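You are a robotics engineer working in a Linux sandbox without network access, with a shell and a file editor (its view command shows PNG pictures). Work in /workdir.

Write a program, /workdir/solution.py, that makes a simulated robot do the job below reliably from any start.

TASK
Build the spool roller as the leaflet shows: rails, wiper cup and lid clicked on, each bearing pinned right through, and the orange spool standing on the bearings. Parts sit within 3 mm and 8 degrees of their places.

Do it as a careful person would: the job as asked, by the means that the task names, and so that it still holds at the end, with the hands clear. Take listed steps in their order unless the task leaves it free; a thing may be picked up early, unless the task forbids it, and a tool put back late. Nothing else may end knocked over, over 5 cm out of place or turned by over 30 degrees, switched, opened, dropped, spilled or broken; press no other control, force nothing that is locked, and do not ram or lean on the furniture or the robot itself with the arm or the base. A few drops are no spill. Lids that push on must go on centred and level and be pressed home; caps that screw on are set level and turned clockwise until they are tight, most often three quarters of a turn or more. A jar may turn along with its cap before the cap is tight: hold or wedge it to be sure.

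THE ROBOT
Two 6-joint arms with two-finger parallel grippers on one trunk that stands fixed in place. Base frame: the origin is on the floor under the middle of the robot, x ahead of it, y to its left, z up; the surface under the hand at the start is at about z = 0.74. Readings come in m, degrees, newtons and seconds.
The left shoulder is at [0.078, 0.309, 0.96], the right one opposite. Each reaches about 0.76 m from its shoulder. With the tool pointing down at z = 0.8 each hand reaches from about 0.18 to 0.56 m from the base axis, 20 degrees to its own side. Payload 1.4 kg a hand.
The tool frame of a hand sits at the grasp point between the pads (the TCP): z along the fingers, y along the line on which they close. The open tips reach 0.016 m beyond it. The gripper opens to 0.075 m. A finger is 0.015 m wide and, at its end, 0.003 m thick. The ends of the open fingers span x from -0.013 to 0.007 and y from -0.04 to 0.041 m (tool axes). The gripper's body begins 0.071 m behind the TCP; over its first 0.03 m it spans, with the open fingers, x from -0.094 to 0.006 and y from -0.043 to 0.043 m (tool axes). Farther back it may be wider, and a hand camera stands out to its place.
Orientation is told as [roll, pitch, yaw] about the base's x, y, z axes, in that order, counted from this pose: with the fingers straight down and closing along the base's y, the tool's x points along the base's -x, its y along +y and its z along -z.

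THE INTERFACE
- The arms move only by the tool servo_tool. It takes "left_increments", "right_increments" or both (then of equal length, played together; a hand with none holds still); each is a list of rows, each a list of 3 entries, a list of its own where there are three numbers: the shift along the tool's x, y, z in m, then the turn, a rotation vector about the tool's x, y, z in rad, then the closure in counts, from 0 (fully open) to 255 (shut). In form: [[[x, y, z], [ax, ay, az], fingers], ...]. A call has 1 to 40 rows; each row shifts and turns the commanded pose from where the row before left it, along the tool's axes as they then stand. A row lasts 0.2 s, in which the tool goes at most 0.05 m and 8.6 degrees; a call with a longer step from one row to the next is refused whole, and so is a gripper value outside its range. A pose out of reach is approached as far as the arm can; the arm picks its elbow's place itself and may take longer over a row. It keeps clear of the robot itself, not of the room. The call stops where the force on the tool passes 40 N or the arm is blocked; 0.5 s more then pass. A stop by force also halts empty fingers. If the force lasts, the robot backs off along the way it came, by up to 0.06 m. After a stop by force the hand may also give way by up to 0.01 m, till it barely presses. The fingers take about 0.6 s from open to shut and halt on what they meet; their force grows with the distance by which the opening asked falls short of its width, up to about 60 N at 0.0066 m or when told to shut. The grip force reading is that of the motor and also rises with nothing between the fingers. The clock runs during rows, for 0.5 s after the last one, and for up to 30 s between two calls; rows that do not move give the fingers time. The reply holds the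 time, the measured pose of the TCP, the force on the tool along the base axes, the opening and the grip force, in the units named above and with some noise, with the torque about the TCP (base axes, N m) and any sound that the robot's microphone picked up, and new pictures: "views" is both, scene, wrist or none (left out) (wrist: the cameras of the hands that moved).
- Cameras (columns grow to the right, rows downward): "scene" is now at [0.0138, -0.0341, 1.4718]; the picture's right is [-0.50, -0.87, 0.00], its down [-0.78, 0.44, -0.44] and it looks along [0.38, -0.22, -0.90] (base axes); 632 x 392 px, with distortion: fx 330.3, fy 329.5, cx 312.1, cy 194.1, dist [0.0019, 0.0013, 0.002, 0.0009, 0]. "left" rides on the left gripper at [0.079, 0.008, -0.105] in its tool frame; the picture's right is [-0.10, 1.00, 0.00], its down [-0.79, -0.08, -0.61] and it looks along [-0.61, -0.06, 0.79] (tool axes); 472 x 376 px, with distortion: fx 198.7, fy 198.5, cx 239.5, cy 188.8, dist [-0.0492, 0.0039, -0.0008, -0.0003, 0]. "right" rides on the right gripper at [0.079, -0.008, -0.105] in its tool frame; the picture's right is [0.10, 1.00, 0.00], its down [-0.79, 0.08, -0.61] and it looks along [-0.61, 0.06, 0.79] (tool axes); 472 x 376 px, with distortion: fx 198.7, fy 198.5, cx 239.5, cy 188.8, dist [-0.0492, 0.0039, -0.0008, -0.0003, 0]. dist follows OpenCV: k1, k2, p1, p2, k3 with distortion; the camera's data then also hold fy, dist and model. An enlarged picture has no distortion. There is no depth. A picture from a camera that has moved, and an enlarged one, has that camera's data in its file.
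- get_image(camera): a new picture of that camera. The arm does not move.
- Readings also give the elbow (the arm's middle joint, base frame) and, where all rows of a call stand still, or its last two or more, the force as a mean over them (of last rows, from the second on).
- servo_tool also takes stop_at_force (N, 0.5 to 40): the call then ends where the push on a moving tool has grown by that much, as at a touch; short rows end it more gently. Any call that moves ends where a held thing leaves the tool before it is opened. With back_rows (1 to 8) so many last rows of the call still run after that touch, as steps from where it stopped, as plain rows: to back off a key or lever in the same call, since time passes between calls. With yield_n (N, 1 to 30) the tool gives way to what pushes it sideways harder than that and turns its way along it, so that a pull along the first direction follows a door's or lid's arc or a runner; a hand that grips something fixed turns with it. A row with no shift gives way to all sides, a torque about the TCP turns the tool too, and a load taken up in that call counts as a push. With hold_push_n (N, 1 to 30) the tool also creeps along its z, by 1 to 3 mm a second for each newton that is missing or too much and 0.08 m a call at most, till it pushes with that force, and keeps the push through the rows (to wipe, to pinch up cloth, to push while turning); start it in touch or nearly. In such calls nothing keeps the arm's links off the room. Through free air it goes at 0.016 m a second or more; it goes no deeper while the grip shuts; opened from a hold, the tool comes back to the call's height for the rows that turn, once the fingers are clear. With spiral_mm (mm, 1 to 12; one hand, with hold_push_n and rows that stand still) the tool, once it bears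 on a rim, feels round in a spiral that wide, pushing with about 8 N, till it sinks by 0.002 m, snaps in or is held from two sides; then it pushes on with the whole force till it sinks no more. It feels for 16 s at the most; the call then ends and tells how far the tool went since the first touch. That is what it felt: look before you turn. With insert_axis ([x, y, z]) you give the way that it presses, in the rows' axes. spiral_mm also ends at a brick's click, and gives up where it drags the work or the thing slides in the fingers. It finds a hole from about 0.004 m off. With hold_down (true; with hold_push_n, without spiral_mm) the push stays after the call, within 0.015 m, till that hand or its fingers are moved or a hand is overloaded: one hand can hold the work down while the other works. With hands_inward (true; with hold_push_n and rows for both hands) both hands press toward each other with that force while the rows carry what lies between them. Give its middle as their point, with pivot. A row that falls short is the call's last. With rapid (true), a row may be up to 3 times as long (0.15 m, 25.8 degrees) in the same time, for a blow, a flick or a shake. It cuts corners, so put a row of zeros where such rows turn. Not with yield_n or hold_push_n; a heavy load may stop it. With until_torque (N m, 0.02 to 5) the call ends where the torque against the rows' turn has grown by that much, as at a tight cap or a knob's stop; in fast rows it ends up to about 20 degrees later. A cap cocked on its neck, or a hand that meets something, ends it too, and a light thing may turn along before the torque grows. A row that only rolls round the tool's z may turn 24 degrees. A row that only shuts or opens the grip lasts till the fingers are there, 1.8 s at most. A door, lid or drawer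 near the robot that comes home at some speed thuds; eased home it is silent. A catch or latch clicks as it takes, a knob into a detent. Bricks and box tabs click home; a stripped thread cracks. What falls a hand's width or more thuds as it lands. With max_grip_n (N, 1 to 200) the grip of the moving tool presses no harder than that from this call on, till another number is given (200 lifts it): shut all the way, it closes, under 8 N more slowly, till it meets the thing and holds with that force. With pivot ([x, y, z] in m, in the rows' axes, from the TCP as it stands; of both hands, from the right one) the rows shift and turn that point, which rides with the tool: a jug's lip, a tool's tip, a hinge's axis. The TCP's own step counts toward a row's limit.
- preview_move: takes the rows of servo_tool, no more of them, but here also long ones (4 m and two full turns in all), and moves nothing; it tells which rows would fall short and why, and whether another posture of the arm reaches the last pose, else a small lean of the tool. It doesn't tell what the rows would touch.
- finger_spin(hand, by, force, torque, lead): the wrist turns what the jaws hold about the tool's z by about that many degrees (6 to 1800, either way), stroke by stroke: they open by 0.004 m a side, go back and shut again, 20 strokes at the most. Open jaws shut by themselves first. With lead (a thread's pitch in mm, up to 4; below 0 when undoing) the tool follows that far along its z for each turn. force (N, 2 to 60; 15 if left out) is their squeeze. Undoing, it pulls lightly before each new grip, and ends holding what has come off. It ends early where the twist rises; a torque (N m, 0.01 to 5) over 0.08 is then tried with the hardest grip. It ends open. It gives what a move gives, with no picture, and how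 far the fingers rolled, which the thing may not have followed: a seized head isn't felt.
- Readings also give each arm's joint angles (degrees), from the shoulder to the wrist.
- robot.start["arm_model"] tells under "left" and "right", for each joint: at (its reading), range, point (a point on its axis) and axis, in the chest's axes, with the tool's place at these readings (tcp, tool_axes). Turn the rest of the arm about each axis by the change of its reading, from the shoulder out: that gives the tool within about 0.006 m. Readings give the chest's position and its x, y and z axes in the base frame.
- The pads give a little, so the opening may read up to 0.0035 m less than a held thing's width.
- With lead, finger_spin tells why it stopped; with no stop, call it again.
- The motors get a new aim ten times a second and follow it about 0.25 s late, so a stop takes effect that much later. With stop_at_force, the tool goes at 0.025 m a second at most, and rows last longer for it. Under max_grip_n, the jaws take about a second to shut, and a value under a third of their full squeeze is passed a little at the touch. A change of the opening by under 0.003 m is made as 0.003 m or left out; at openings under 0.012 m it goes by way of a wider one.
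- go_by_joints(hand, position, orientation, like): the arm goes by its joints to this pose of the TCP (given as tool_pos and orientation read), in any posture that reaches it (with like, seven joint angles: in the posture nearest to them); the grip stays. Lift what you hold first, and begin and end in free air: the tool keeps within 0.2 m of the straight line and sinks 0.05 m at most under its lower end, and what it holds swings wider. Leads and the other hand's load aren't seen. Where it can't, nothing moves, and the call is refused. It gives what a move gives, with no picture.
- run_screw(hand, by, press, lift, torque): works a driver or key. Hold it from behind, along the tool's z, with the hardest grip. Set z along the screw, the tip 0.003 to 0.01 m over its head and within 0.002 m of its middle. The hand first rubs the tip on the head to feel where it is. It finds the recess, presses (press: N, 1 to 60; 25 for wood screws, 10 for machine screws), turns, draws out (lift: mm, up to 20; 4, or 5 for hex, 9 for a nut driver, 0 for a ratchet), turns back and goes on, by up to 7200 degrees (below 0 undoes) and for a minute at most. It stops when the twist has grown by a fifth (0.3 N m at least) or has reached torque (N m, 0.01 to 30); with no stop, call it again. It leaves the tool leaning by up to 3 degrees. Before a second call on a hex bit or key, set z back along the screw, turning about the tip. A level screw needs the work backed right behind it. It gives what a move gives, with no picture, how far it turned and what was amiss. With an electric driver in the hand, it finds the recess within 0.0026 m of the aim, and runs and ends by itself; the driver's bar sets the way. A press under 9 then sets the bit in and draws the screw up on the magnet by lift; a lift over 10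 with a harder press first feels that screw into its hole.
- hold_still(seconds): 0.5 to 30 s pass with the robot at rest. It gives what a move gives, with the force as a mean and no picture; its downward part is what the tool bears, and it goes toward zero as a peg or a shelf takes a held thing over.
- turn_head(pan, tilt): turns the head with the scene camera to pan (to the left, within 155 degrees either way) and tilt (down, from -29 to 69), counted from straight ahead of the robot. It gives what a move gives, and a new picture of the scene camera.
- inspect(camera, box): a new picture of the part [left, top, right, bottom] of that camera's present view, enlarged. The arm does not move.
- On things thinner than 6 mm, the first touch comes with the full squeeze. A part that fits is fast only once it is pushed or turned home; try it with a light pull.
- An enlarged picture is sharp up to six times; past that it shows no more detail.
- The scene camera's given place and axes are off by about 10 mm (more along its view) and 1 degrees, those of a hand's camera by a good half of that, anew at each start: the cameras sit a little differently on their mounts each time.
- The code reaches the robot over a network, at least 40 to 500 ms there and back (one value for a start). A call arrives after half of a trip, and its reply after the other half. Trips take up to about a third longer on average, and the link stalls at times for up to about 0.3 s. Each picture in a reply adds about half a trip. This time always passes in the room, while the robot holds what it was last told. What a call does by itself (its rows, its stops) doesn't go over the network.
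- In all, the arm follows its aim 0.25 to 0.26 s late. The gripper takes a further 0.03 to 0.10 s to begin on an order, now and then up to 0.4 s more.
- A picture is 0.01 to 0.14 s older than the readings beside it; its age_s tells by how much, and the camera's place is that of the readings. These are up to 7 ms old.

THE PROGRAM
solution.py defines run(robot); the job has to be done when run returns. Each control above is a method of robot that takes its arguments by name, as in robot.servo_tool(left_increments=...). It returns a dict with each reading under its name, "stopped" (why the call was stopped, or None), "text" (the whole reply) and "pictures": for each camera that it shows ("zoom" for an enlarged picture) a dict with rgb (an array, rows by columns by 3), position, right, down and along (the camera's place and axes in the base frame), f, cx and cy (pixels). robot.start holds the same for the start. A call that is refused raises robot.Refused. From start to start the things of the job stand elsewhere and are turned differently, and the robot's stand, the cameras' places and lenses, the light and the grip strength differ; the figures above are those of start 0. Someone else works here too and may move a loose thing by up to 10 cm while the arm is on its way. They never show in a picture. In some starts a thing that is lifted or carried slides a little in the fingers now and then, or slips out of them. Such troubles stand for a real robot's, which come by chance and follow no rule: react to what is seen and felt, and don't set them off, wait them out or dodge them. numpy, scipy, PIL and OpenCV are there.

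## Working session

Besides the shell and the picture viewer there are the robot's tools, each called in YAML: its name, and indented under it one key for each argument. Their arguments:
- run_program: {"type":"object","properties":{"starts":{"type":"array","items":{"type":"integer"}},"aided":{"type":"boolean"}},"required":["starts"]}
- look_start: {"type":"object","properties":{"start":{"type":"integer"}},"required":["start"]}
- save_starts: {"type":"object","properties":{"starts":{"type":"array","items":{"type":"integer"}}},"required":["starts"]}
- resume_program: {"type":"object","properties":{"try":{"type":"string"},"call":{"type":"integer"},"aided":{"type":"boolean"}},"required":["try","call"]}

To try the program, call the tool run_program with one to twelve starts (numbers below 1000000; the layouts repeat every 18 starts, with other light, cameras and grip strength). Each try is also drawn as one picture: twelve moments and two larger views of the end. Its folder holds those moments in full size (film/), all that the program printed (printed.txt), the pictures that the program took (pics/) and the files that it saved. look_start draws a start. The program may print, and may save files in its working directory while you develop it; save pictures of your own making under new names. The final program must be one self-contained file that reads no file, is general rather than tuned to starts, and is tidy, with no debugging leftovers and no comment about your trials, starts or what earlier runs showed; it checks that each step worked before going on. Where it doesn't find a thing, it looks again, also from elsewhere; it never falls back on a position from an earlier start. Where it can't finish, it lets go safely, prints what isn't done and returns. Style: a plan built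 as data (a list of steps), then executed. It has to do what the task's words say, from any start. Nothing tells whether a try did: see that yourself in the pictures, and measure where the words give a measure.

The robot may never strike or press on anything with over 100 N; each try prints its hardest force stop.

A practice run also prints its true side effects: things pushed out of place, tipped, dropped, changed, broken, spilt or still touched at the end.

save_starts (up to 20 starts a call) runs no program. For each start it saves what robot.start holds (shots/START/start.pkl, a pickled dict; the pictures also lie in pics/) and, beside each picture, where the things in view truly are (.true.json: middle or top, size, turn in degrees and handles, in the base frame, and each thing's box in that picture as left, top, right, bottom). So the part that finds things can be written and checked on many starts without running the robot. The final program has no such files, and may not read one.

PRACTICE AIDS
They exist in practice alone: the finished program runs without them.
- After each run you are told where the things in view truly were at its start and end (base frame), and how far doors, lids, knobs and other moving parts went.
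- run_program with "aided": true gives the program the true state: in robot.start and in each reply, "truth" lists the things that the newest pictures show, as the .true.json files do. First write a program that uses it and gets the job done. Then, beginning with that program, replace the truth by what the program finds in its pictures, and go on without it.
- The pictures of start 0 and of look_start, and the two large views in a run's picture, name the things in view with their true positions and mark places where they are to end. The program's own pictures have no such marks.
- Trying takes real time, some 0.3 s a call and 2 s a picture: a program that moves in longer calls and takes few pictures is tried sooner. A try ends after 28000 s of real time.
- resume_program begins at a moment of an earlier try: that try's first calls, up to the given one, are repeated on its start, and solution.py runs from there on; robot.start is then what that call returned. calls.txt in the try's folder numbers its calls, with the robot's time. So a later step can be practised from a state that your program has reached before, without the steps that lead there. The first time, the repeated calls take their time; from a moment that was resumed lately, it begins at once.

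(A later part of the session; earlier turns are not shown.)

```bash
cd /workdir && wc -l src/*.py && cat src/p1_geom.py src/p3_arm.py
```

```text
   43 src/dbg.py
  293 src/p1_geom.py
  268 src/p2_vision.py
  354 src/p3_arm.py
  168 src/p4_parts.py
  165 src/p5_survey.py
  204 src/p6_reach.py
  436 src/p7_job.py
 1931 total
"""Builds the spool roller of the leaflet.

The head camera finds the parts, the ruled mat calibrates the arms, and edge models of the parts
are fitted to the hand cameras' pictures before every grip and every fit. PLAN lists the steps.
Lengths are in metres, except where shapes and offsets are written down, which is in millimetres.
"""
from contextlib import suppress
from dataclasses import dataclass, replace
from functools import lru_cache
from itertools import product

import cv2
import numpy as np
from scipy import ndimage
from scipy.sparse.csgraph import dijkstra
from scipy.spatial import ConvexHull, KDTree
from scipy.spatial.transform import Rotation

MM = 0.001
TABLE = 0.74
EX, EY, EZ = np.eye(3)


class Trouble(Exception):
    """An attempt that did not work out."""


# ---------------------------------------------------------------- poses

def unit(v):
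    v = np.asarray(v, float)
    return v / np.maximum(np.linalg.norm(v, axis=-1, keepdims=True), 1e-12)


def pose(R=np.eye(3), p=(0, 0, 0)):
    R, p = np.asarray(R, float), np.asarray(p, float)
    T = np.zeros(np.broadcast_shapes(R.shape[:-2], p.shape[:-1]) + (4, 4))
    T[..., :3, :3], T[..., :3, 3], T[..., 3, 3] = R, p, 1
    return T


def spin(vector):
    """Rotation matrices of rotation vectors."""
    vector = np.asarray(vector, float)
    return Rotation.from_rotvec(vector.reshape(-1, 3)).as_matrix().reshape(vector.shape + (3,))


def turn(axis, degrees):
    return pose(spin(np.radians(degrees)[..., None] * np.asarray(axis)))


def shift(x=0, y=0, z=0):
    return pose(p=np.array([x, y, z]) * MM)


def moved(T, offset):
    return pose(p=offset) @ T


def twist(x):
    """The pose of six numbers: a shift and a rotation vector."""
    return pose(spin(x[..., 3:]), x[..., :3])


def untwist(T):
    turns = Rotation.from_matrix(T[..., :3, :3].reshape(-1, 3, 3)).as_rotvec()
    return np.concatenate([T[..., :3, 3], turns.reshape(T.shape[:-2] + (3,))], -1)


def inv(T):
    return np.linalg.inv(T)


def apply(T, points):
    return np.asarray(points) @ np.swapaxes(T[..., :3, :3], -1, -2) + T[..., None, :3, 3].reshape(
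        T.shape[:-2] + (1,) * (np.ndim(points) > 1) + (3,))


def angle(a, b):
    return np.degrees(np.arccos(np.clip((unit(a) * unit(b)).sum(-1), -1, 1)))


def is_near(A, B, millimetres, degrees):
    return np.abs(untwist(inv(A) @ B) / spread(millimetres, degrees)).max() < 1


def spread(millimetres, degrees):
    """Standard deviations of a pose, along and about three axes."""
    return np.r_[np.ones(3) * millimetres * MM, np.radians(np.ones(3) * degrees)]


# ---------------------------------------------------------------- shapes

def circle(centre, axis, radius, count):
    u = unit(np.cross(axis, EX if abs(axis[0]) < 0.7 else EY))
    t = np.linspace(0, 2 * np.pi, count, endpoint=False)[:, None]
    return np.asarray(centre) + radius * (np.cos(t) * u + np.sin(t) * np.cross(axis, u))


class Shape:
    """Edges to look for in pictures, and convex solids that hide things and can be bumped into."""

    def __init__(self):
        self.points, self.tangents, self.skin = np.zeros((3, 0, 3))
        self.tubes, self.solids, self.hulls = [], [], []

    def path(self, corners, closed=False):
        corners = np.array(corners, float)
        for a, b in list(zip(corners, np.roll(corners, -1, 0)))[:None if closed else -1]:
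            count = max(1, round(np.linalg.norm(b - a) / 0.7))
            t = (np.arange(count)[:, None] + 0.5) / count
            self.points = np.vstack([self.points, (a + t * (b - a)) * MM])
            self.tangents = np.vstack([self.tangents, np.tile(unit(b - a), (count, 1))])
        return self

    def ring(self, centre, axis, radius):
        points = circle(centre, axis, radius, round(9 * radius))
        self.points = np.vstack([self.points, points * MM])
        self.tangents = np.vstack([self.tangents, unit(np.cross(axis, points - centre))])
        return self

    def solid(self, corners, spacing=6):
        corners = np.array(corners, float) * MM
        hull = ConvexHull(corners)
        self.solids.append(hull.equations[np.unique(hull.equations.round(6), axis=0, return_index=True)[1]])
        self.hulls.append(corners[hull.vertices])
        skin = [corners[hull.vertices]]
        for face in corners[hull.simplices]:
            n = int(np.ptp(face, axis=0).max() / (0.7 * spacing * MM)) + 1
            skin.append(np.array([(i, j, n - i - j) for i in range(n + 1) for j in range(n + 1 - i)]) @ face / n)
        skin = np.vstack(skin)
        sparse = np.unique(np.round(skin / (spacing * MM)), axis=0, return_index=True)[1]
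        self.skin = np.vstack([self.skin, skin[np.union1d(sparse, np.arange(len(hull.vertices)))]])
        return self

    def box(self, xs, ys, zs, spacing=6):
        return self.solid(list(product(xs, ys, zs)), spacing)

    def prism(self, outline, offset):
        a = np.array(outline, float)
        self.path(a, True).path(a + offset, True)
        for corner in a:
            self.path([corner, corner + offset])
        return self.solid([*a, *(a + offset)])

    def lathe(self, profile, rings=(), origin=(0, 0, 0)):
        """A convex body turned about z from (height, radius) pairs; rings tells which of them show."""
        centres = [np.add(origin, h * EZ) for h, _ in profile]
        radii = [r for _, r in profile]
        for k in range(len(profile) - 1):
            self.tubes.append((centres[k] * MM, centres[k + 1] * MM, radii[k] * MM, radii[k + 1] * MM))
        for k in rings:
            self.ring(centres[k], EZ, radii[k])
        return self.solid(np.vstack([circle(c, EZ, r, 24) for c, r in zip(centres, radii)]))

    def edges(self, eye):
        """Points and tangents of all edges, with the outlines of round bodies as seen from the eye."""
        points, tangents = [self.points], [self.tangents]
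        for a, b, r0, r1 in self.tubes:
            out = (eye - a) * (1, 1, 0)
            facing = (r0 + (r1 - r0) * (eye - a)[2] / (b - a)[2]) / max(np.linalg.norm(out), 1e-9)
            count = max(1, round(abs(b - a)[2] / (0.7 * MM)))
            t = (np.arange(count)[:, None] + 0.5) / count
            for side in (-1, 1) if abs(facing) < 1 else ():
                n = facing * unit(out) + side * np.sqrt(1 - facing ** 2) * np.cross(EZ, unit(out))
                line = b - a + (r1 - r0) * n
                points.append(a + r0 * n + t * line)
                tangents.append(np.tile(unit(line), (count, 1)))
        return np.vstack(points), np.vstack(tangents)

    def hides(self, points, eye, grow):
        hidden = np.zeros(len(points), bool)
        for planes in self.solids:
            height = points @ planes[:, :3].T + planes[:, 3] - grow
            rate = (eye - points) @ planes[:, :3].T
            t = -height / np.where(np.abs(rate) < 1e-12, 1e-12, rate)
            hidden |= (np.where(rate < 0, t, 0).max(1, initial=0) < np.where(rate >= 0, t, 1).min(1, initial=1))
        return hidden

    def distance(self, points):
        """The least distance of the points from the solids, if under 30 mm; below zero inside."""
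        least = 30 * MM
        for planes, hull in zip(self.solids, self.hulls):
            near = points[((points > hull.min(0) - least) & (points < hull.max(0) + least)).all(1)] \
                if least > 0 else points[((points > hull.min(0)) & (points < hull.max(0))).all(1)]
            if len(near):
                least = min(least, (near @ planes[:, :3].T + planes[:, 3]).max(1).min())
        return least


def base_shape():
    s = Shape().prism([(91, 27, 0), (82, 36, 0), (-82, 36, 0), (-91, 27, 0),
                       (-91, -27, 0), (-82, -36, 0), (82, -36, 0), (91, -27, 0)], (0, 0, 11.7))
    for x, y in product((8, 38), (-20.5, 20.5)):
        s.lathe([(0, 4), (7, 4), (9, 2.75)], (0, 2), (x, y, 11.7))
    square = np.array([(1, 1, 0), (-1, 1, 0), (-1, -1, 0), (1, -1, 0)])
    foot, top = 5 * square + (-71, 0, 11.7), 3.5 * square + (-71, 0, 20.7)
    return s.prism(foot, (0, 0, 7)).path(top, True).solid([*(foot + (0, 0, 7)), *top])


def rail_shape():
    s = Shape()

    def outline(y):
        return [(-62, y, 0), (-62, y, 22), (-51, y, 35.5), (51, y, 35.5), (62, y, 22), (62, y, 0)]

    for side in (-1, 1):
        outer, inner = side * 10.25, side * 5.15
        s.path(outline(outer), True).path(outline(inner)[1:5]).solid(outline(outer) + outline(inner))
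        for end in (-1, 1):
            s.path([(end * 51, inner, 35.5), (end * 51, outer, 35.5)])
            s.ring((end * 42, outer, 27), EY, 5).ring((end * 42, inner, 27), EY, 5)
        s.path([(side * 62, -10.25, 0), (side * 62, 10.25, 0)])
        s.path([(side * 62, -10.25, 22), (side * 62, 10.25, 22)])
        s.path([(side * 57.6, -5.15, 22), (side * 57.6, 5.15, 22)])
        s.box((side * 57.6, side * 62), (-10.25, 10.25), (0, 22))
    return s.box((-26.3, 26.3), (-10.25, 10.25), (0, 21)).box((-62, 62), (-10.25, 10.25), (0, 11.3))


def bearing_shape():
    s = Shape().lathe([(-4.5, 15), (4.5, 15)], (0, 1))
    for z, radius in product((-4.5, 4.5), (5.1, 7.5, 12.7)):
        s.ring((0, 0, z), EZ, radius)
    return s


def pin_shape():
    return Shape().lathe([(-12, 7), (-11, 8), (0, 8)], (0, 2)).lathe([(0, 4.8), (20.5, 4.8), (23, 3.2)], (1, 2))


def cup_shape():
    s = Shape().lathe([(0, 14.75), (21.5, 14.75)], (0, 1)).lathe([(21.5, 12.05), (27, 12.05), (28, 11.25)], (0, 1, 2))
    return s.ring((0, 0, 28), EZ, 10)


def socket_shape():
    """The underside of the cup."""
    square = [(x * 5.15, y * 5.15, 0) for x, y in ((1, 1), (-1, 1), (-1, -1), (1, -1))]
    return Shape().path(square, True)


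def plug_shape():
    return Shape().lathe([(-13, 8.4), (-12, 9.45), (12, 9.45), (13, 8.4)], (0, 3))


def lid_shape():
    return Shape().lathe([(0, 14.75), (20, 14.75)], (0, 1)).lathe([(20, 3), (24, 3)], (1,)).ring((0, 0, 0), EZ, 12.3)


def spool_shape():
    s = Shape().lathe([(-19, 52.5), (19, 52.5)], (0, 1))
    for side in (-1, 1):
        s.lathe([(side * 19, 70), (side * 22, 70)], (0, 1))
< truncated lines 297-397 >
...gin
        heading = np.arctan2(wrist[..., 1], wrist[..., 0])
        R = spin(-heading[..., None] * EZ) @ T[..., :3, :3]
        pitch = np.arctan2(R[..., 0, 2], R[..., 2, 2]) % (2 * np.pi)
        offset, upper, fore, hand = self.lengths
        out = np.hypot(wrist[..., 0], wrist[..., 1]) - offset - hand * np.sin(pitch)
        up = wrist[..., 2] - hand * np.cos(pitch)
        cosine = (out ** 2 + up ** 2 - upper ** 2 - fore ** 2) / (2 * upper * fore)
        elbow = np.arccos(np.where(np.abs(cosine) < 0.985, cosine, np.nan))
        shoulder = np.arctan2(out, up) - np.arctan2(fore * np.sin(elbow), upper + fore * np.cos(elbow))
        return np.stack([heading, shoulder, elbow + self.bend, pitch - shoulder - elbow - self.bend,
                         -np.arcsin(R[..., 1, 2].clip(-1, 1)), np.arctan2(R[..., 1, 0], R[..., 1, 1])], -1)

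    def room(self, q):
        """Degrees left to the nearest joint limit."""
        return np.nan_to_num(np.degrees(np.minimum(q - self.low, self.high - q).min(-1)), nan=-90)


class Arm:
    """One arm with its camera. Poses are the true ones, in the frame that the mat gives."""

    def __init__(self, robot, side):
        self.robot, self.side, self.picture = robot, side, robot.start["pictures"][side]
        self.chain = Chain(robot.start["arm_model"][side], robot.start["chest position"])
        self.q = self.aim = self.motors = self.chain.inverse(self.read_pose(robot.start))
        self.given_mount = inv(self.read_pose(robot.start)) @ camera_pose(self.picture)
        self.mount = self.given_mount
        self.errors, self.local, self.sightings = np.zeros(len(ERROR_SIZES)), np.eye(4), []
        self.drag = np.zeros(6)
        self.bias = np.zeros(6)         # how far each joint rests from its aim, friction aside
        self.closure, self.gap, self.squeeze, self.in_step = 0, WIDE_OPEN, 200, False
        self.clicks = 0                 # how many more snaps than pops it has heard

    # ---- where the arm is

    def read_pose(self, reply):
        R = Rotation.from_euler("xyz", reply[self.side + "_orientation"], degrees=True).as_matrix()
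        return pose(R, reply[self.side + "_tool_pos"]) @ FINGERS_DOWN

    def note(self, motors):
        q = np.r_[np.clip(self.q[0], motors[0] - PLAY, motors[0] + PLAY), motors[1:]]
        self.drag, self.q, self.motors = dragged(self.drag, q - self.q), q, motors

    def listen(self, reply):
        heard = str(reply.get("heard"))
        self.clicks += heard.count("snap") - heard.count("pop")

    def read(self, reply):
        self.note(self.chain.inverse(self.read_pose(reply)))
        self.gap = reply[self.side + "_finger_gap"] / MM
        self.listen(reply)
        log_reply(self, reply)  #D

    def flex(self, q, errors):
        return errors[:6] + (SAG + np.r_[0, errors[6:9], 0, 0]) * self.chain.levers(q)[..., 2]

    def model(self, q, errors):
        return moved(self.chain.forward(q + self.flex(q, errors)), np.r_[errors[9:11], 0]) @ twist(errors[11:])

    def pose_at(self, q):
        return self.model(q, self.errors) @ self.local

    @property
    def pose(self):
        return self.pose_at(self.q)

    def miss(self, T, point):
        """The mm by which a point that rides with the tool is off the place that it has at the pose T."""
        return (apply(self.pose @ inv(T), point) - point) / MM

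    def joints_for(self, T):
        true = self.chain.inverse(moved(T @ inv(twist(self.errors[11:]) @ self.local), -np.r_[self.errors[9:11], 0]))
        safe = np.nan_to_num(true)
        return true - self.flex(safe - self.flex(safe, self.errors), self.errors)

    def strain(self, offsets):
        """The mm by which offsets of the joints would shift the tool."""
        return np.linalg.norm(offsets @ self.chain.levers(self.q)) / MM

    def lean_into(self, q, force, point=None):
        """How far the joints' aims must lie beyond them for the tool to press with a force."""
        return self.chain.levers(np.nan_to_num(q), point) @ force / STIFFNESS

    def learn(self, seen):
        """Takes in a sighting of the tool's true pose and fits the arm's errors to all sightings."""
        self.sightings.append((self.q, seen))
        joints, poses = map(np.array, zip(*self.sightings[-40:]))
        for _ in range(3):
            trials = self.errors + 1e-5 * np.eye(len(self.errors) + 1, len(self.errors), -1)
            misses = np.array([untwist(inv(self.model(joints, e)) @ poses) for e in trials]) / spread(0.8, 0.2)
            miss, J = misses[0].ravel(), (misses[1:] - misses[0]).reshape(len(self.errors), -1).T / 1e-5
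            weights = 1 / np.sqrt(1 + (miss / 3) ** 2)
            self.errors = self.errors - np.linalg.solve(J.T * weights @ J + np.diag(ERROR_SIZES ** -2),
                                                        J.T * weights @ miss + self.errors / ERROR_SIZES ** 2)
        self.local = inv(self.model(self.q, self.errors)) @ seen

    # ---- looking

    def look(self, point, zoom):
        direction = apply(inv(self.pose @ self.mount), point)
        reply = self.robot.inspect(camera=self.side, box=picture_box(self.picture, direction, zoom))
        view = View(reply["pictures"]["zoom"])
        self.listen(reply)
        self.note(self.chain.inverse(view.T @ inv(self.given_mount)))
        view.T = self.pose @ self.mount
        keep_view(view, self, reply)  #D
        return view

    def take_bearings(self, view, origin, landmarks):
        """Corrects the view and the arm's pose by the mat's lines. While the arm is little known,
        landmarks tell which of the mat's cells is which."""
        unknown = len(self.sightings) < 3
        T = locate_on_mat(view, origin, (15 if unknown else 5) * MM)
        if T is None:
            return
        if unknown:
            points, tangents = visible_edges(view, landmarks, [self.hand()])
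            if len(points) < 100:
                return
            view.T, steps = T, CELL * np.array([(x, y, 0) for x, y in product(range(-2, 3), repeat=2)])
            support = edge_support(view, points - steps[:, None], tangents, 2)
            log("   cell", steps[support.argmax()], np.sort(support)[-3:])  #D
            T = moved(T, steps[support.argmax()])
        view.T = T
        self.learn(T @ inv(self.mount))
        log("   learn", self.side, "local", untwist(self.local) / spread(1, 1))  #D

    def correct(self, view, change):
        """Takes it that things which seem to have changed so in the view have not, but the hand has."""
        view.T = inv(change) @ view.T
        self.local = self.local @ inv(self.pose) @ inv(change) @ self.pose

    def hand(self, whole=False):
        return hand_shape(round(self.gap), whole), self.pose

    def find_fingers(self):
        """Measures where the camera sits, from the outline of the open fingers."""
        view = self.look(apply(self.pose, -8 * MM * EZ), 2.2)
        frame = pose(view.T[:3, :3], self.pose[:3, 3])
        found = fit(view, [(finger_outline(self.gap), self.pose)], [], frame, spread((4, 4, 7), 0.3), seeds=8)
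        if found.match > 0.6:
            self.mount = inv(found.change @ self.pose) @ view.T
        return found.match > 0.6

    # ---- moving

    def play(self, aims, pace=1.0, **options):
        """Leads the joints' aims through a list of postures; tells whether all of it was played."""
        rows, last = [], self.chain.forward(self.aim)
        for aim in aims:
            aim = np.clip(aim, self.chain.low + 0.01, self.chain.high - 0.01)
            way = np.linspace(self.aim, aim, 9)
            steps = untwist(inv(self.chain.forward(way[:-1])) @ self.chain.forward(way[1:])) / spread(30, 6.5)
            count = int(8 * np.linalg.norm(steps.reshape(-1, 3), axis=1).max() / pace) + 1
            for T in self.chain.forward(np.linspace(self.aim, aim, count + 1)[1:]):
                step = untwist(inv(last) @ T).tolist()
                rows.append([step[:3], step[3:], self.closure])
                last = T
            self.aim = aim
        for first in range(0, len(rows), 40):
            reply = self.robot.servo_tool(**{self.side + "_increments": rows[first:first + 40]}, **options)
            self.read(reply)
            if reply["stopped"] or " short" in reply["text"]:
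                self.aim, self.bias, self.in_step = self.q, np.zeros(6), False
                return False
        return True

    def get_in_step(self):
        """After a stop the robot's own aim is only roughly known: in free air, gives it a new one."""
        if self.in_step:
            return
        aim = np.clip(self.q, self.chain.low + 0.03, self.chain.high - 0.03)
        T = self.chain.forward(aim) @ inv(FINGERS_DOWN)
        with suppress(self.robot.Refused):
            self.read(self.robot.go_by_joints(
                hand=self.side, position=T[:3, 3].tolist(), like=self.chain.reading(aim),
                orientation=Rotation.from_matrix(T[:3, :3]).as_euler("xyz", degrees=True).tolist()))
            self.aim, self.bias, self.in_step = aim, np.zeros(6), True

    def aims_along(self, way):
        """Aims that carry the joints through the postures in spite of their friction."""
        aims, q, drag = [], self.q, self.drag
        for goal in way:
            drag = dragged(drag, goal - q)
            self.bias = self.bias * np.exp(-self.strain(goal - q) / 120)
            aims.append(goal + self.bias + FRICTION * drag)
            q = goal
        return aims

    def play_freely(self, aims, pace=1.0):
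        """Plays aims in free air, and learns by how much the joints stay behind them.
        Tells whether the arm got through without being held up."""
        if not self.play(aims, pace):
            return False
        behind = self.aim - self.q - FRICTION * self.drag
        free = self.strain(behind) < MOST_STRAIN
        self.bias = behind * free
        if not free: log("   held up", behind @ self.chain.levers(self.q) / MM)  #D
        return free

    def follow(self, way, pace=1.0):
        return self.play_freely(self.aims_along(way), pace)

    def move(self, T, pace=1.0):
        """Moves the tool along a straight line."""
        start = self.pose
        x = untwist(inv(start) @ T)
        count = int(max(np.linalg.norm(x[:3]) / (12 * MM), np.linalg.norm(x[3:]) / 0.08)) + 1
        way = self.joints_for(start @ twist(np.linspace(0, 1, count + 1)[1:, None] * x))
        if self.chain.room(way).min() < -1.5:
            raise Trouble("a straight move leaves the arm's reach")
        return self.follow(way, pace)

    def aim_shifted(self, offset):
        return self.aim + np.diff(self.joints_for(moved(self.pose, [0 * offset, offset])), axis=0)[0]

    def nudge(self, offset):
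        aim = self.aim_shifted(0.7 * offset)
        if np.isnan(aim).any():
            return False
        heading = np.sign(aim[0] - self.aim[0]) * min(1, abs(aim[0] - self.aim[0]) / np.radians(0.06))
        aim[0] += 0.7 * (PLAY * heading - abs(heading) * (self.motors[0] - self.q[0]))
        return self.play_freely([aim])

    def settle(self, T, point, tolerance, tries):
        """Moves to a pose and corrects until a point there is within the tolerance (mm along x, y, z).
        Tells whether the way was free."""
        free = is_near(self.pose, T, 2.5, 0.8) or self.move(T)
        for _ in range(tries):
            miss = self.miss(T, point)
            log("   settle", miss)  #D
            if not free or np.linalg.norm(miss / tolerance) < 1:
                break
            free = self.nudge(-miss * MM)
        return free

    def feed(self, T, point, way, rim, goal, twisting=0):
        """Feeds a held part along a way towards the pose T, in short steps that each steer it back
        onto the line. Where it sticks it is wiggled, and then drawn back and tried anew. The part
        enters at rim mm from T, and the feed ends at goal mm from T. Gives the mm that are left."""
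        ring = circle((0, 0, 0), way, 1, 5)
        fading = np.minimum(1, np.arange(8, 0, -1) / 4)[:, None]
        stalls = steered = tries = 0
        for k in range(60):
            miss = self.miss(T, point)
            left, strain = -miss @ way, self.strain(self.aim - self.q - self.bias)
            outside = left > rim - 1.2
            log("   feed left %.1f" % left, miss + left * way, "strain %.1f" % strain, "stalls", stalls, "rot", untwist(self.pose @ inv(T))[3:] * 57.3)  #D
            if left < goal + 1.5 * (stalls > 1):
                break
            if strain > MOST_STRAIN or outside and stalls > 2:
                rim, stalls, steered, tries = max(rim, left - 0.5), 0, 0, tries + 1
                if tries > 4 or not self.move(moved(T, -way * (left + 3.5) * MM)):
                    break
                continue
            astray = left > rim + 0.8 and np.linalg.norm(miss + left * way) > 0.8 and steered < 4
            step = 0.3 if astray else 1.2 if outside and stalls else min(STRIDE, left - goal + 1.5)
            here, ahead = self.joints_for(moved(T, -np.outer((left, left - step), way) * MM))
            aims = [self.aim + 0.6 * (here - self.q) + ahead - here]
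            if stalls:
                wiggle = ring[(np.arange(8) + k) % 5] * fading
                poses = moved(self.chain.forward(aims[0]), wiggle * min(4, 1.5 + stalls) * MM)
                aims = [*self.chain.inverse(poses @ turn(EZ, twisting * wiggle @ ring[0])), *aims]
            if np.isnan(aims).any() or not self.play(aims):
                break
            reached = -self.miss(T, point) @ way
            stalls = stalls + 1 if reached < rim + 0.8 and left - reached < 0.4 * step else 0
            steered += astray
        return -self.miss(T, point) @ way

    def press(self, T, force, point, steps=1):
        """Aims at a pose, and beyond it so that a point there presses with a force."""
        q = self.joints_for(T)
        goal = self.aims_along([q])[0] + self.lean_into(q, force, point)
        return self.play(np.linspace(self.aim, goal, steps + 1)[1:])

    def click(self, T, point, way, clicks):
        """Presses harder and harder until it has heard so many clicks, and eases off; tells whether it has."""
        for force in range(5, HARDEST_PUSH + 1, 3):
            if self.clicks >= clicks or not self.press(T, way * force, point, 2):
                break
            log("   press", force, self.miss(T, point), DBG["last"][self.side + "_ft_force"])  #D
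        self.press(T, 0 * way, point, 4)
        return self.clicks >= clicks

    def set_fingers(self, gap, squeeze=200, offset=0 * EZ):
        """Brings the fingers to a gap in mm (0 shuts them), with at most the squeeze in newtons,
        while the hand shifts by the offset."""
        self.closure = round(255 * (1 - min(gap, WIDE_OPEN) / WIDE_OPEN))
        options = {"max_grip_n": squeeze} if squeeze != self.squeeze else {}
        self.squeeze = squeeze
        self.play([self.aim_shifted(offset) if offset.any() else self.aim] * 2, **options)
```

```bash
cd /workdir && cat src/p7_job.py
```

```text
# ---------------------------------------------------------------- the job

WIDE, CLOSE = 1.3, 2.4      # enlargements of the hand cameras' pictures
SEEN = 0.42                 # the least share of a thing's edges that have to be found
ATTEMPTS = 7


class Bench:
    """What is known of the things on the bench."""

    def __init__(self):
        self.origin = self.bounds = self.base = None
        self.fixtures, self.loose, self.built = [], [], {}

    def assembly(self):
        if self.base is None:
            return []
        return [(BASE.shape, self.base), *((seat.kind.shape, self.base @ T) for seat, T in self.built.items())]

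    def bodies(self, but=None):
        return self.assembly() + self.fixtures + [part.body for part in self.loose if part is not but]

    def where(self, seat):
        return apply(self.base, seat.pose[:3, 3])

    def way_in(self, seat):
        return self.base[:3, :3] @ seat.way_in

    def refit_base(self, view, others, point, millimetres, degrees):
        """Follows the base plate, which is free to slide on the mat."""
        found = fit(view, self.assembly(), others, pose(p=point),
                    spread((millimetres, millimetres, 0.01), (0.01, 0.01, degrees)))
        if found.match > SEEN:
            self.base = found.change @ self.base
        return found.match > SEEN

    def find_base(self, view):
        """Looks for the base plate where it was last seen, and then all round there."""
        last = self.base
        for x, y in sorted(product(range(-105, 106, 35), repeat=2), key=lambda xy: np.hypot(*xy)):
            T = moved(last, np.array((x, y, 0)) * MM)
            self.base = T
            if self.refit_base(view, [], T[:3, 3], 14, 8):
                return
        self.base = last
        raise Trouble("the base plate is not to be seen")

    def search(self, view, wanted, hiding):
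        """Takes in the wanted parts that the view shows, and strikes them off the list."""
        bounds = self.bounds + [(-0.07, -0.1), (0.03, 0.15)]
        for find in find_parts(view, wanted, self.bodies() + hiding, bounds):
            log("  found", find.part.kind.name, find.part.middle / MM, "%.2f" % find.score, "z", find.part.pose[:3, 2])  #D
            wanted.remove(find.part.kind)
            self.fixtures += [holder for holder in find.holders
                              if not any(is_near(holder[1], T, 10, 360) for _, T in self.fixtures)]
            if find.part.kind is BASE:
                self.base = find.part.pose
            else:
                self.loose.append(find.part)


class Job:
    def __init__(self, robot):
        self.robot, self.bench = robot, Bench()
        self.arms = [Arm(robot, side) for side in SIDES]
        self.carry = None       # the carry whose part is in a hand

    # ---- getting about

    def other(self, arm):
        return self.arms[arm is self.arms[0]]

    def load(self, arm):
        """What an arm holds, in its tool's frame."""
        return [(self.carry.part.kind.shape, self.carry.grip.hold)] if self.carry and self.carry.arm is arm else []

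    def in_the_way(self, arm):
        """What rides in front of a hand's camera."""
        return [arm.hand(), *((shape, arm.pose @ hold) for shape, hold in self.load(arm))]

    def check_grip(self):
        if self.carry and self.carry.arm.gap < 0.45 * self.carry.grip.width:
            name, self.carry = self.carry.part.kind.name, None
            raise Trouble(f"the {name} has left the fingers")

    def travel(self, arm, T):
        for _ in range(2):
            arm.get_in_step()
            bodies = self.bench.bodies() + [self.other(arm).hand(True)]
            done = arm.follow(way_through_air(arm, T, self.load(arm), bodies))
            self.check_grip()
            if done:
                return
        raise Trouble("the arm was stopped on its way")

    def park(self, arm):
        T = pose(p=(0.26, 0.45 * SIDES[arm.side], TABLE + 0.22)) @ FINGERS_DOWN
        if not is_near(arm.pose, T, 30, 10):
            self.travel(arm, T)

    def close_in(self, arm, choose, stand_off, measure):
        """Stands off from a chosen pose and measures there, until the choice stays the same."""
        last = None
        for _ in range(4):
            T = choose()[1]
            if T is None:
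                raise Trouble("the hand has no room")
            if last is not None and is_near(last, T, 7, 11):
                return T
            self.travel(arm, stand_off(T))
            measure()
            last = T
        raise Trouble("the pictures do not agree")

    # ---- looking

    def look(self, arm, point, zoom=WIDE):
        view = arm.look(point, zoom)
        arm.take_bearings(view, self.bench.origin)
        return view

    def head_view(self, pan):
        bench = self.bench
        overview, view = bench_view(self.robot, pan)
        first = bench.origin is None
        T = locate_on_mat(view, np.zeros(2) if first else bench.origin, 0.04 if first else 0.015)
        if T is None:
            return None
        if first:
            bench.origin = (view.eye - T[:3, 3])[:2]
            T = moved(T, np.r_[bench.origin, 0])
        overview.T = view.T = T
        keep_head(view)  #D
        if first:
            bench.bounds = mat_bounds(view)
            bench.fixtures.append(find_leaflet(overview, bench.bounds))
        return view

    def survey(self):
        """Finds the base plate and the parts that are still to be fitted: with the head's camera, and
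        then with the hands' cameras if something is missing."""
        bench, based = self.bench, False
        for arm in self.arms:
            self.park(arm)
        wanted = [BASE] * (bench.base is None) + [seat.kind for seat in PLAN if seat not in bench.built]
        if self.carry:
            wanted.remove(self.carry.part.kind)
        bench.loose = []
        for pan in (0, 20, -20):
            view = self.head_view(pan)
            if view is not None:
                if BASE not in wanted and not based:
                    bench.find_base(view)
                bench.search(view, wanted, [])
                based = BASE not in wanted
            if based and not wanted:
                break
        if not based:
            raise Trouble("the base plate is not to be seen")
        for arm in self.arms:
            if not arm.sightings:
                self.calibrate(arm)
        for arm in self.arms:
            for x, y in ((-120, 40), (40, 40), (-90, 170), (60, 170)):
                if wanted:
                    target = apply(bench.base, np.array((x, y * SIDES[arm.side], 0)) * MM)
                    self.travel(arm, vantage(arm, target, 150, (15, 0, 0), bench.bodies()))
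                    bench.search(self.look(arm, target, 1.2), wanted, self.in_the_way(arm))
            self.park(arm)

    def calibrate(self, arm):
        """Learns where the hand's camera sits and how the arm's readings err."""
        arm.set_fingers(WIDE_OPEN)
        mounted = False
        for height, turned in ((160, (10, 0, 10)), (120, (8, -10, -35)), (110, (25, 10, 45))):
            self.travel(arm, vantage(arm, self.bench.base[:3, 3], height, turned, self.bench.bodies()))
            mounted = mounted or arm.find_fingers()
            if mounted:
                view = self.look(arm, apply(arm.pose, 0.11 * EZ))
                fit(view, self.bench.assembly(), [arm.hand()], self.bench.base, spread((3, 3, 0.01), (0.01, 0.01, 1)))  #D
        self.park(arm)
        if not arm.sightings:
            raise Trouble(f"the {arm.side} hand's camera cannot read the mat")

    def look_at_work(self, arm, point, zoom=WIDE, hiding=()):
        view = self.look(arm, point, zoom)
        if self.load(arm):
            self.measure_load(view, 7, 3)
        if not self.bench.refit_base(view, [*self.in_the_way(arm), *hiding], point, 3, 2):
            raise Trouble("the work is not where it was")
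        return view

    def measure_load(self, view, sinking, swinging):
        """Measures how the part sits in the fingers; it may have sunk (mm) and swung (degrees) in them."""
        carry, arm = self.carry, self.carry.arm
        down = unit(-arm.pose[2, :3] * (1, 0, 1))
        frame = arm.pose @ shift(z=8) @ pose(np.c_[np.cross(EY, down), EY, down])
        doubt = spread((1.5, 0.3, sinking), (0.4, swinging, 1.5 if carry.part.kind is PIN else 0.4))
        found = fit(view, self.in_the_way(arm)[1:], [arm.hand()], frame, doubt)
        if found.match < SEEN:
            raise Trouble(f"the {carry.part.kind.name} sits badly in the fingers")
        carry.grip = replace(carry.grip, hold=inv(arm.pose) @ found.change @ arm.pose @ carry.grip.hold)

    def find_socket(self):
        """Shows the underside of the held part to the other hand, and notes how its socket is turned."""
        carry, holder, viewer = self.carry, self.carry.arm, self.other(self.carry.arm)
        spot = np.array((max(self.bench.bounds[0, 0] + 0.08, 0.34), 0, TABLE))
        shown, looking = meeting(holder, viewer, carry.grip.hold, spot, self.bench.bodies())
        viewer.set_fingers(WIDE_OPEN)
        self.travel(holder, shown)
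        self.travel(viewer, looking)
        held = holder.pose @ carry.grip.hold
        view = viewer.look(held[:3, 3], 4.5)
        self.park(viewer)
        seen = fit(view, [(carry.part.kind.shape, held)], [holder.hand()], held, spread((5, 5, 7), (1, 1, 0.01))).change @ held
        socket, poses = socket_shape(), seen @ turn(EZ, range(0, 90, 2))
        support = edge_support(view, apply(poses, socket.points), socket.tangents @ np.swapaxes(poses[:, :3, :3], 1, 2), 3)
        seen = poses[support.argmax()]
        found = fit(view, [(socket, seen)], [], seen, spread((0.4, 0.4, 0.01), (0.01, 0.01, 4)))
        if found.match < SEEN:
            raise Trouble("the socket is not to be seen")
        R = (inv(held) @ found.change @ seen)[:2, :2]
        key = np.degrees(np.arctan2(R[1, 0] - R[0, 1], R[0, 0] + R[1, 1]))
        log("  key %.1f" % key, "support %.2f" % support.max())  #D
        carry.grip = replace(carry.grip, hold=carry.grip.hold @ turn(EZ, (key + 45) % 90 - 45))

    def is_seated(self, arm, seat, place):
        """Whether a picture shows a part at its place on the work."""
        middle = apply(self.bench.base @ place, seat.kind.centre)
        for zoom in (WIDE if seat.kind.size > 0.1 else 1.8, CLOSE):
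            view = self.look_at_work(arm, middle, zoom, [(seat.kind.shape, self.bench.base @ place)])
            T = self.bench.base @ place
            found = fit(view, [(seat.kind.shape, T)], self.bench.assembly() + [arm.hand()], pose(p=middle), spread(2, 2))
            off = apply(found.change, middle) - middle
            log("  seated?", seat.name, "match %.2f" % found.match, off / MM)  #D
            if found.match > SEEN and np.linalg.norm(off) < (2.5 + seat.play) * MM:
                return True
        return False

    # ---- taking and leaving

    def plan(self, seat):
        """The next carry towards a seat: straight there if that is easy, or else by way of a stop."""
        bench, best = self.bench, None
        parts = [part for part in bench.loose if part.kind is seat.kind]
        for stopping in (False, True):
            for part in parts if best is None or best.cost > 7 else ():
                bodies = bench.bodies(part)
                spots = free_spots(self.arms, part, bench.bounds, bodies) if stopping else []
                carry = plan_carry(self.arms, part, seat, bench.base, spots, bodies)
                if carry and (best is None or carry.cost < best.cost):
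                    best = carry
        if best is None:
            raise Trouble(f"no {seat.kind.name} " + ("can be reached" if parts else "is to be seen"))
        log("  plan", best.arm.side, "cost %.1f" % best.cost, best.part.middle / MM, "stop", None if best.stop is None else best.stop[:3, 3] / MM)  #D
        return best

    def pick(self, carry):
        arm, part, g, kind = carry.arm, carry.part, carry.grip, carry.part.kind
        others = self.bench.bodies(part)

        def measure():
            view = self.look(arm, part.middle, WIDE if kind.size > 0.1 else 1.8)
            near = [body for body in others if np.linalg.norm(body[1][:3, 3] - part.middle) < 0.13]
            found = fit(view, [part.body], near + [arm.hand()], pose(p=part.middle), spread((3, 3, 0.4), (0.4, 0.4, 4)))
            if found.match < SEEN:
                raise Trouble(f"the {kind.name} is not where it was")
            part.pose = found.change @ part.pose

        self.park(self.other(arm))
        arm.set_fingers(g.width + 2 * SLACK)
        T = self.close_in(arm, lambda: best_pick(arm, kind, part.pose, g, others, kind.rolls),
                          lambda T: T @ shift(z=-LOOK_BACK), measure)
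        arm.settle(T @ shift(z=-16), T[:3, 3], 1.8, 2)
        arm.settle(T, T[:3, 3], 1.0, 3)
        hold = moved(g.hold, apply(inv(arm.pose), T[:3, 3]) * (1, 0, 1))
        arm.set_fingers(0, kind.squeeze)
        log("  gripped gap %.1f" % arm.gap, "tilt %.0f" % angle(T[:3, 2], -EZ))  #D
        if not -3 - 5 * (kind.squeeze < 30) < arm.gap - g.width < 1.5:
            self.let_go(arm, g.width + 2 * SLACK)
            raise Trouble(f"the fingers did not get the {kind.name}")
        self.bench.loose.remove(part)
        self.carry, carry.grip = carry, replace(g, hold=hold)
        arm.move(moved(arm.pose, LIFT * MM * EZ))
        self.check_grip()

    def let_go(self, arm, gap):
        self.carry = None
        arm.set_fingers(gap)
        arm.move(arm.pose @ shift(z=-BACK_OFF))

    def set_down(self):
        """Leaves the held part at its carry's stop, or else at the handiest free spot."""
        carry, arm, part, kind = self.carry, self.carry.arm, self.carry.part, self.carry.part.kind
        bodies, stop = self.bench.bodies(), carry.stop
        if stop is None or best_pick(arm, kind, stop, carry.grip, bodies)[1] is None:
            stop = min(stopping_places(kind, free_spots([arm], part, self.bench.bounds, bodies)),
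                       key=lambda place: best_pick(arm, kind, place, carry.grip, bodies)[0])
        middle = apply(stop, kind.centre)
        self.park(self.other(arm))
        T = self.close_in(arm, lambda: best_pick(arm, kind, stop, carry.grip, bodies),
                          lambda T: moved(T, LIFT * MM * EZ), lambda: self.measure_load(self.look(arm, middle), 7, 3))
        arm.settle(moved(T, 5 * MM * EZ), middle, 2, 2)
        arm.press(T, -1.2 * EZ, middle, 3)
        self.check_grip()
        part.pose = moved(T @ carry.grip.hold, arm.miss(T, middle) * (MM, MM, 0))
        self.bench.loose.append(part)
        self.let_go(arm, carry.grip.width + 2 * SLACK)

    # ---- fitting

    def line_up(self, seat):
        """Brings the held part to the mouth of its seat; gives the tool's pose for the part being home."""
        bench, carry, arm = self.bench, self.carry, self.carry.arm
        T = self.close_in(arm, lambda: best_fitting(arm, seat, bench.base, carry.grip, bench.bodies()),
                          lambda T: moved(T, seat.stand_off(bench.base)),
                          lambda: self.look_at_work(arm, self.bench.where(seat)))
        place, point = T @ carry.grip.hold, self.bench.where(seat)
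        arm.settle(moved(T, -bench.way_in(seat) * (seat.travel + 4) * MM), point, 1.5, 2)
        self.check_grip()
        view = arm.look(point, 1.5 if seat.kind.size > 0.1 else CLOSE)
        self.measure_load(view, 4, 1.5)
        found = fit(view, bench.assembly(), self.in_the_way(arm), pose(p=point), spread((1, 1, 0.8), (0.2, 0.2, 0.3)))
        if found.match < SEEN:
            raise Trouble("the work is not where it was")
        arm.correct(view, found.change)
        return place @ inv(carry.grip.hold)

    def insert(self, seat, T):
        """Feeds the held part in, and presses it until it snaps if it has to; tells whether that worked."""
        arm, point, way = self.carry.arm, self.bench.where(seat), self.bench.way_in(seat)
        arm.heard, goal = "", 3 if seat.clicks else seat.let_go + 1.2
        left = arm.feed(T, point, way, seat.travel, goal, 4 * seat.keyed)
        self.check_grip()
        done = left < goal + 2
        if done and seat.clicks:
            for force in range(5, HARDEST_PUSH + 1, 3):
                if "snap" in arm.heard or not arm.press(T, way * force, point, 2):
                    break
                log("   press", force, arm.miss(T, point), DBG["last"][arm.side + "_ft_force"])  #D
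            done = "snap" in arm.heard
        if seat.clicks or not done:
            arm.press(arm.pose, 0 * way, point, 3)
        if not done:
            arm.move(moved(T, -way * (seat.travel + 8) * MM))
        log("  insert", seat.name, done, "left %.1f" % left, arm.heard)  #D
        return done

    def pinch(self, arm, seat, out):
        """Drives a started pin home between the fingertips, so that nothing pushes the rail over."""
        bench, home = self.bench, RAIL_WIDTH + PIN_HEAD
        for squeeze in (12, 12, 18):
            pin = bench.base @ seat.pose @ shift(z=-out)
            point = self.bench.where(seat)
            arm.set_fingers(home + out + 10)
            T = self.close_in(arm, lambda: best_pinch(arm, seat, bench.base, out, bench.bodies()),
                              lambda T: T @ shift(z=-18), lambda: self.look_at_work(arm, point, 1.8, [(PIN.shape, pin)]))
            arm.settle(T, point, (2, 2, 1), 3)
            way = bench.way_in(seat)
            for left in (*np.arange(out, 0, -4), 0):
                aim = arm.aims_along([arm.joints_for(moved(T, way * (out - left) / 2 * MM))])[0]
                arm.set_fingers(home + left - 1, squeeze, aim)
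                log("   pinch %.0f gap %.1f" % (left, arm.gap), arm.miss(T, point))  #D
            arm.set_fingers(0, squeeze)
            out = arm.gap - home
            log("  pinched", seat.name, "gap %.1f" % arm.gap, arm.heard)  #D
            self.let_go(arm, home + max(out, 0) + 8)
            if out < -5:
                raise Trouble("the pin has fallen out")
            if out < 1:
                return
        raise Trouble("the pin does not go home")

    def fit_on(self, seat):
        carry, arm, bench = self.carry, self.carry.arm, self.bench
        self.park(self.other(arm))
        if seat.keyed:
            self.find_socket()
        for _ in range(3):
            T = self.line_up(seat)
            if self.insert(seat, T):
                break
        else:
            raise Trouble(f"the {seat.kind.name} does not go in")
        place = inv(bench.base) @ T @ carry.grip.hold
        out = -arm.miss(T, self.bench.where(seat)) @ bench.way_in(seat)
        self.let_go(arm, carry.grip.width + 2 * EASE)
        if seat.pinched:
            self.pinch(arm, seat, out)
        if not self.is_seated(arm, seat, place):
            raise Trouble(f"the {seat.kind.name} is not at its place")
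        bench.built[seat] = place

    # ---- the steps

    def do(self, seat):
        """Carries out one step of the plan, looking about afresh after each mishap."""
        for attempt in range(ATTEMPTS):
            checkpoint(self, seat.name)  #D
            try:
                if attempt or self.bench.base is None:
                    self.survey()
                for _ in range(5):
                    if self.carry and (self.carry.stop is not None or self.carry.mishaps > 1):
                        self.set_down()
                    if self.carry is None:
                        self.pick(self.plan(seat))
                    if self.carry.stop is None:
                        self.fit_on(seat)
                        return True
            except (Trouble, self.robot.Refused) as trouble:
                print(f"{seat.name}: {trouble}")
                log("TROUBLE", seat.name, trouble)  #D
                if self.carry:
                    self.carry.mishaps += 1
        return False

    def finish(self):
        """Leaves nothing in the fingers, and the hands clear of the bench."""
        for action in ([self.set_down] if self.carry else []) + [lambda arm=arm: self.park(arm) for arm in self.arms]:
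            try:
                action()
            except (Trouble, self.robot.Refused) as trouble:
                print(f"while clearing up: {trouble}")


def run(robot):
    robot = Counted(robot)  #D
    job = Job(robot)
    for seat in PLAN:
        if not job.do(seat):
            break
    job.finish()
    missing = [seat.name for seat in PLAN if seat not in job.bench.built]
    print("Not done: " + ", ".join(missing) if missing else "The spool roller is built.")
    log("END", missing, "t", DBG["t"], "calls", DBG["calls"], "cpu %.0f" % time.process_time())  #D
```

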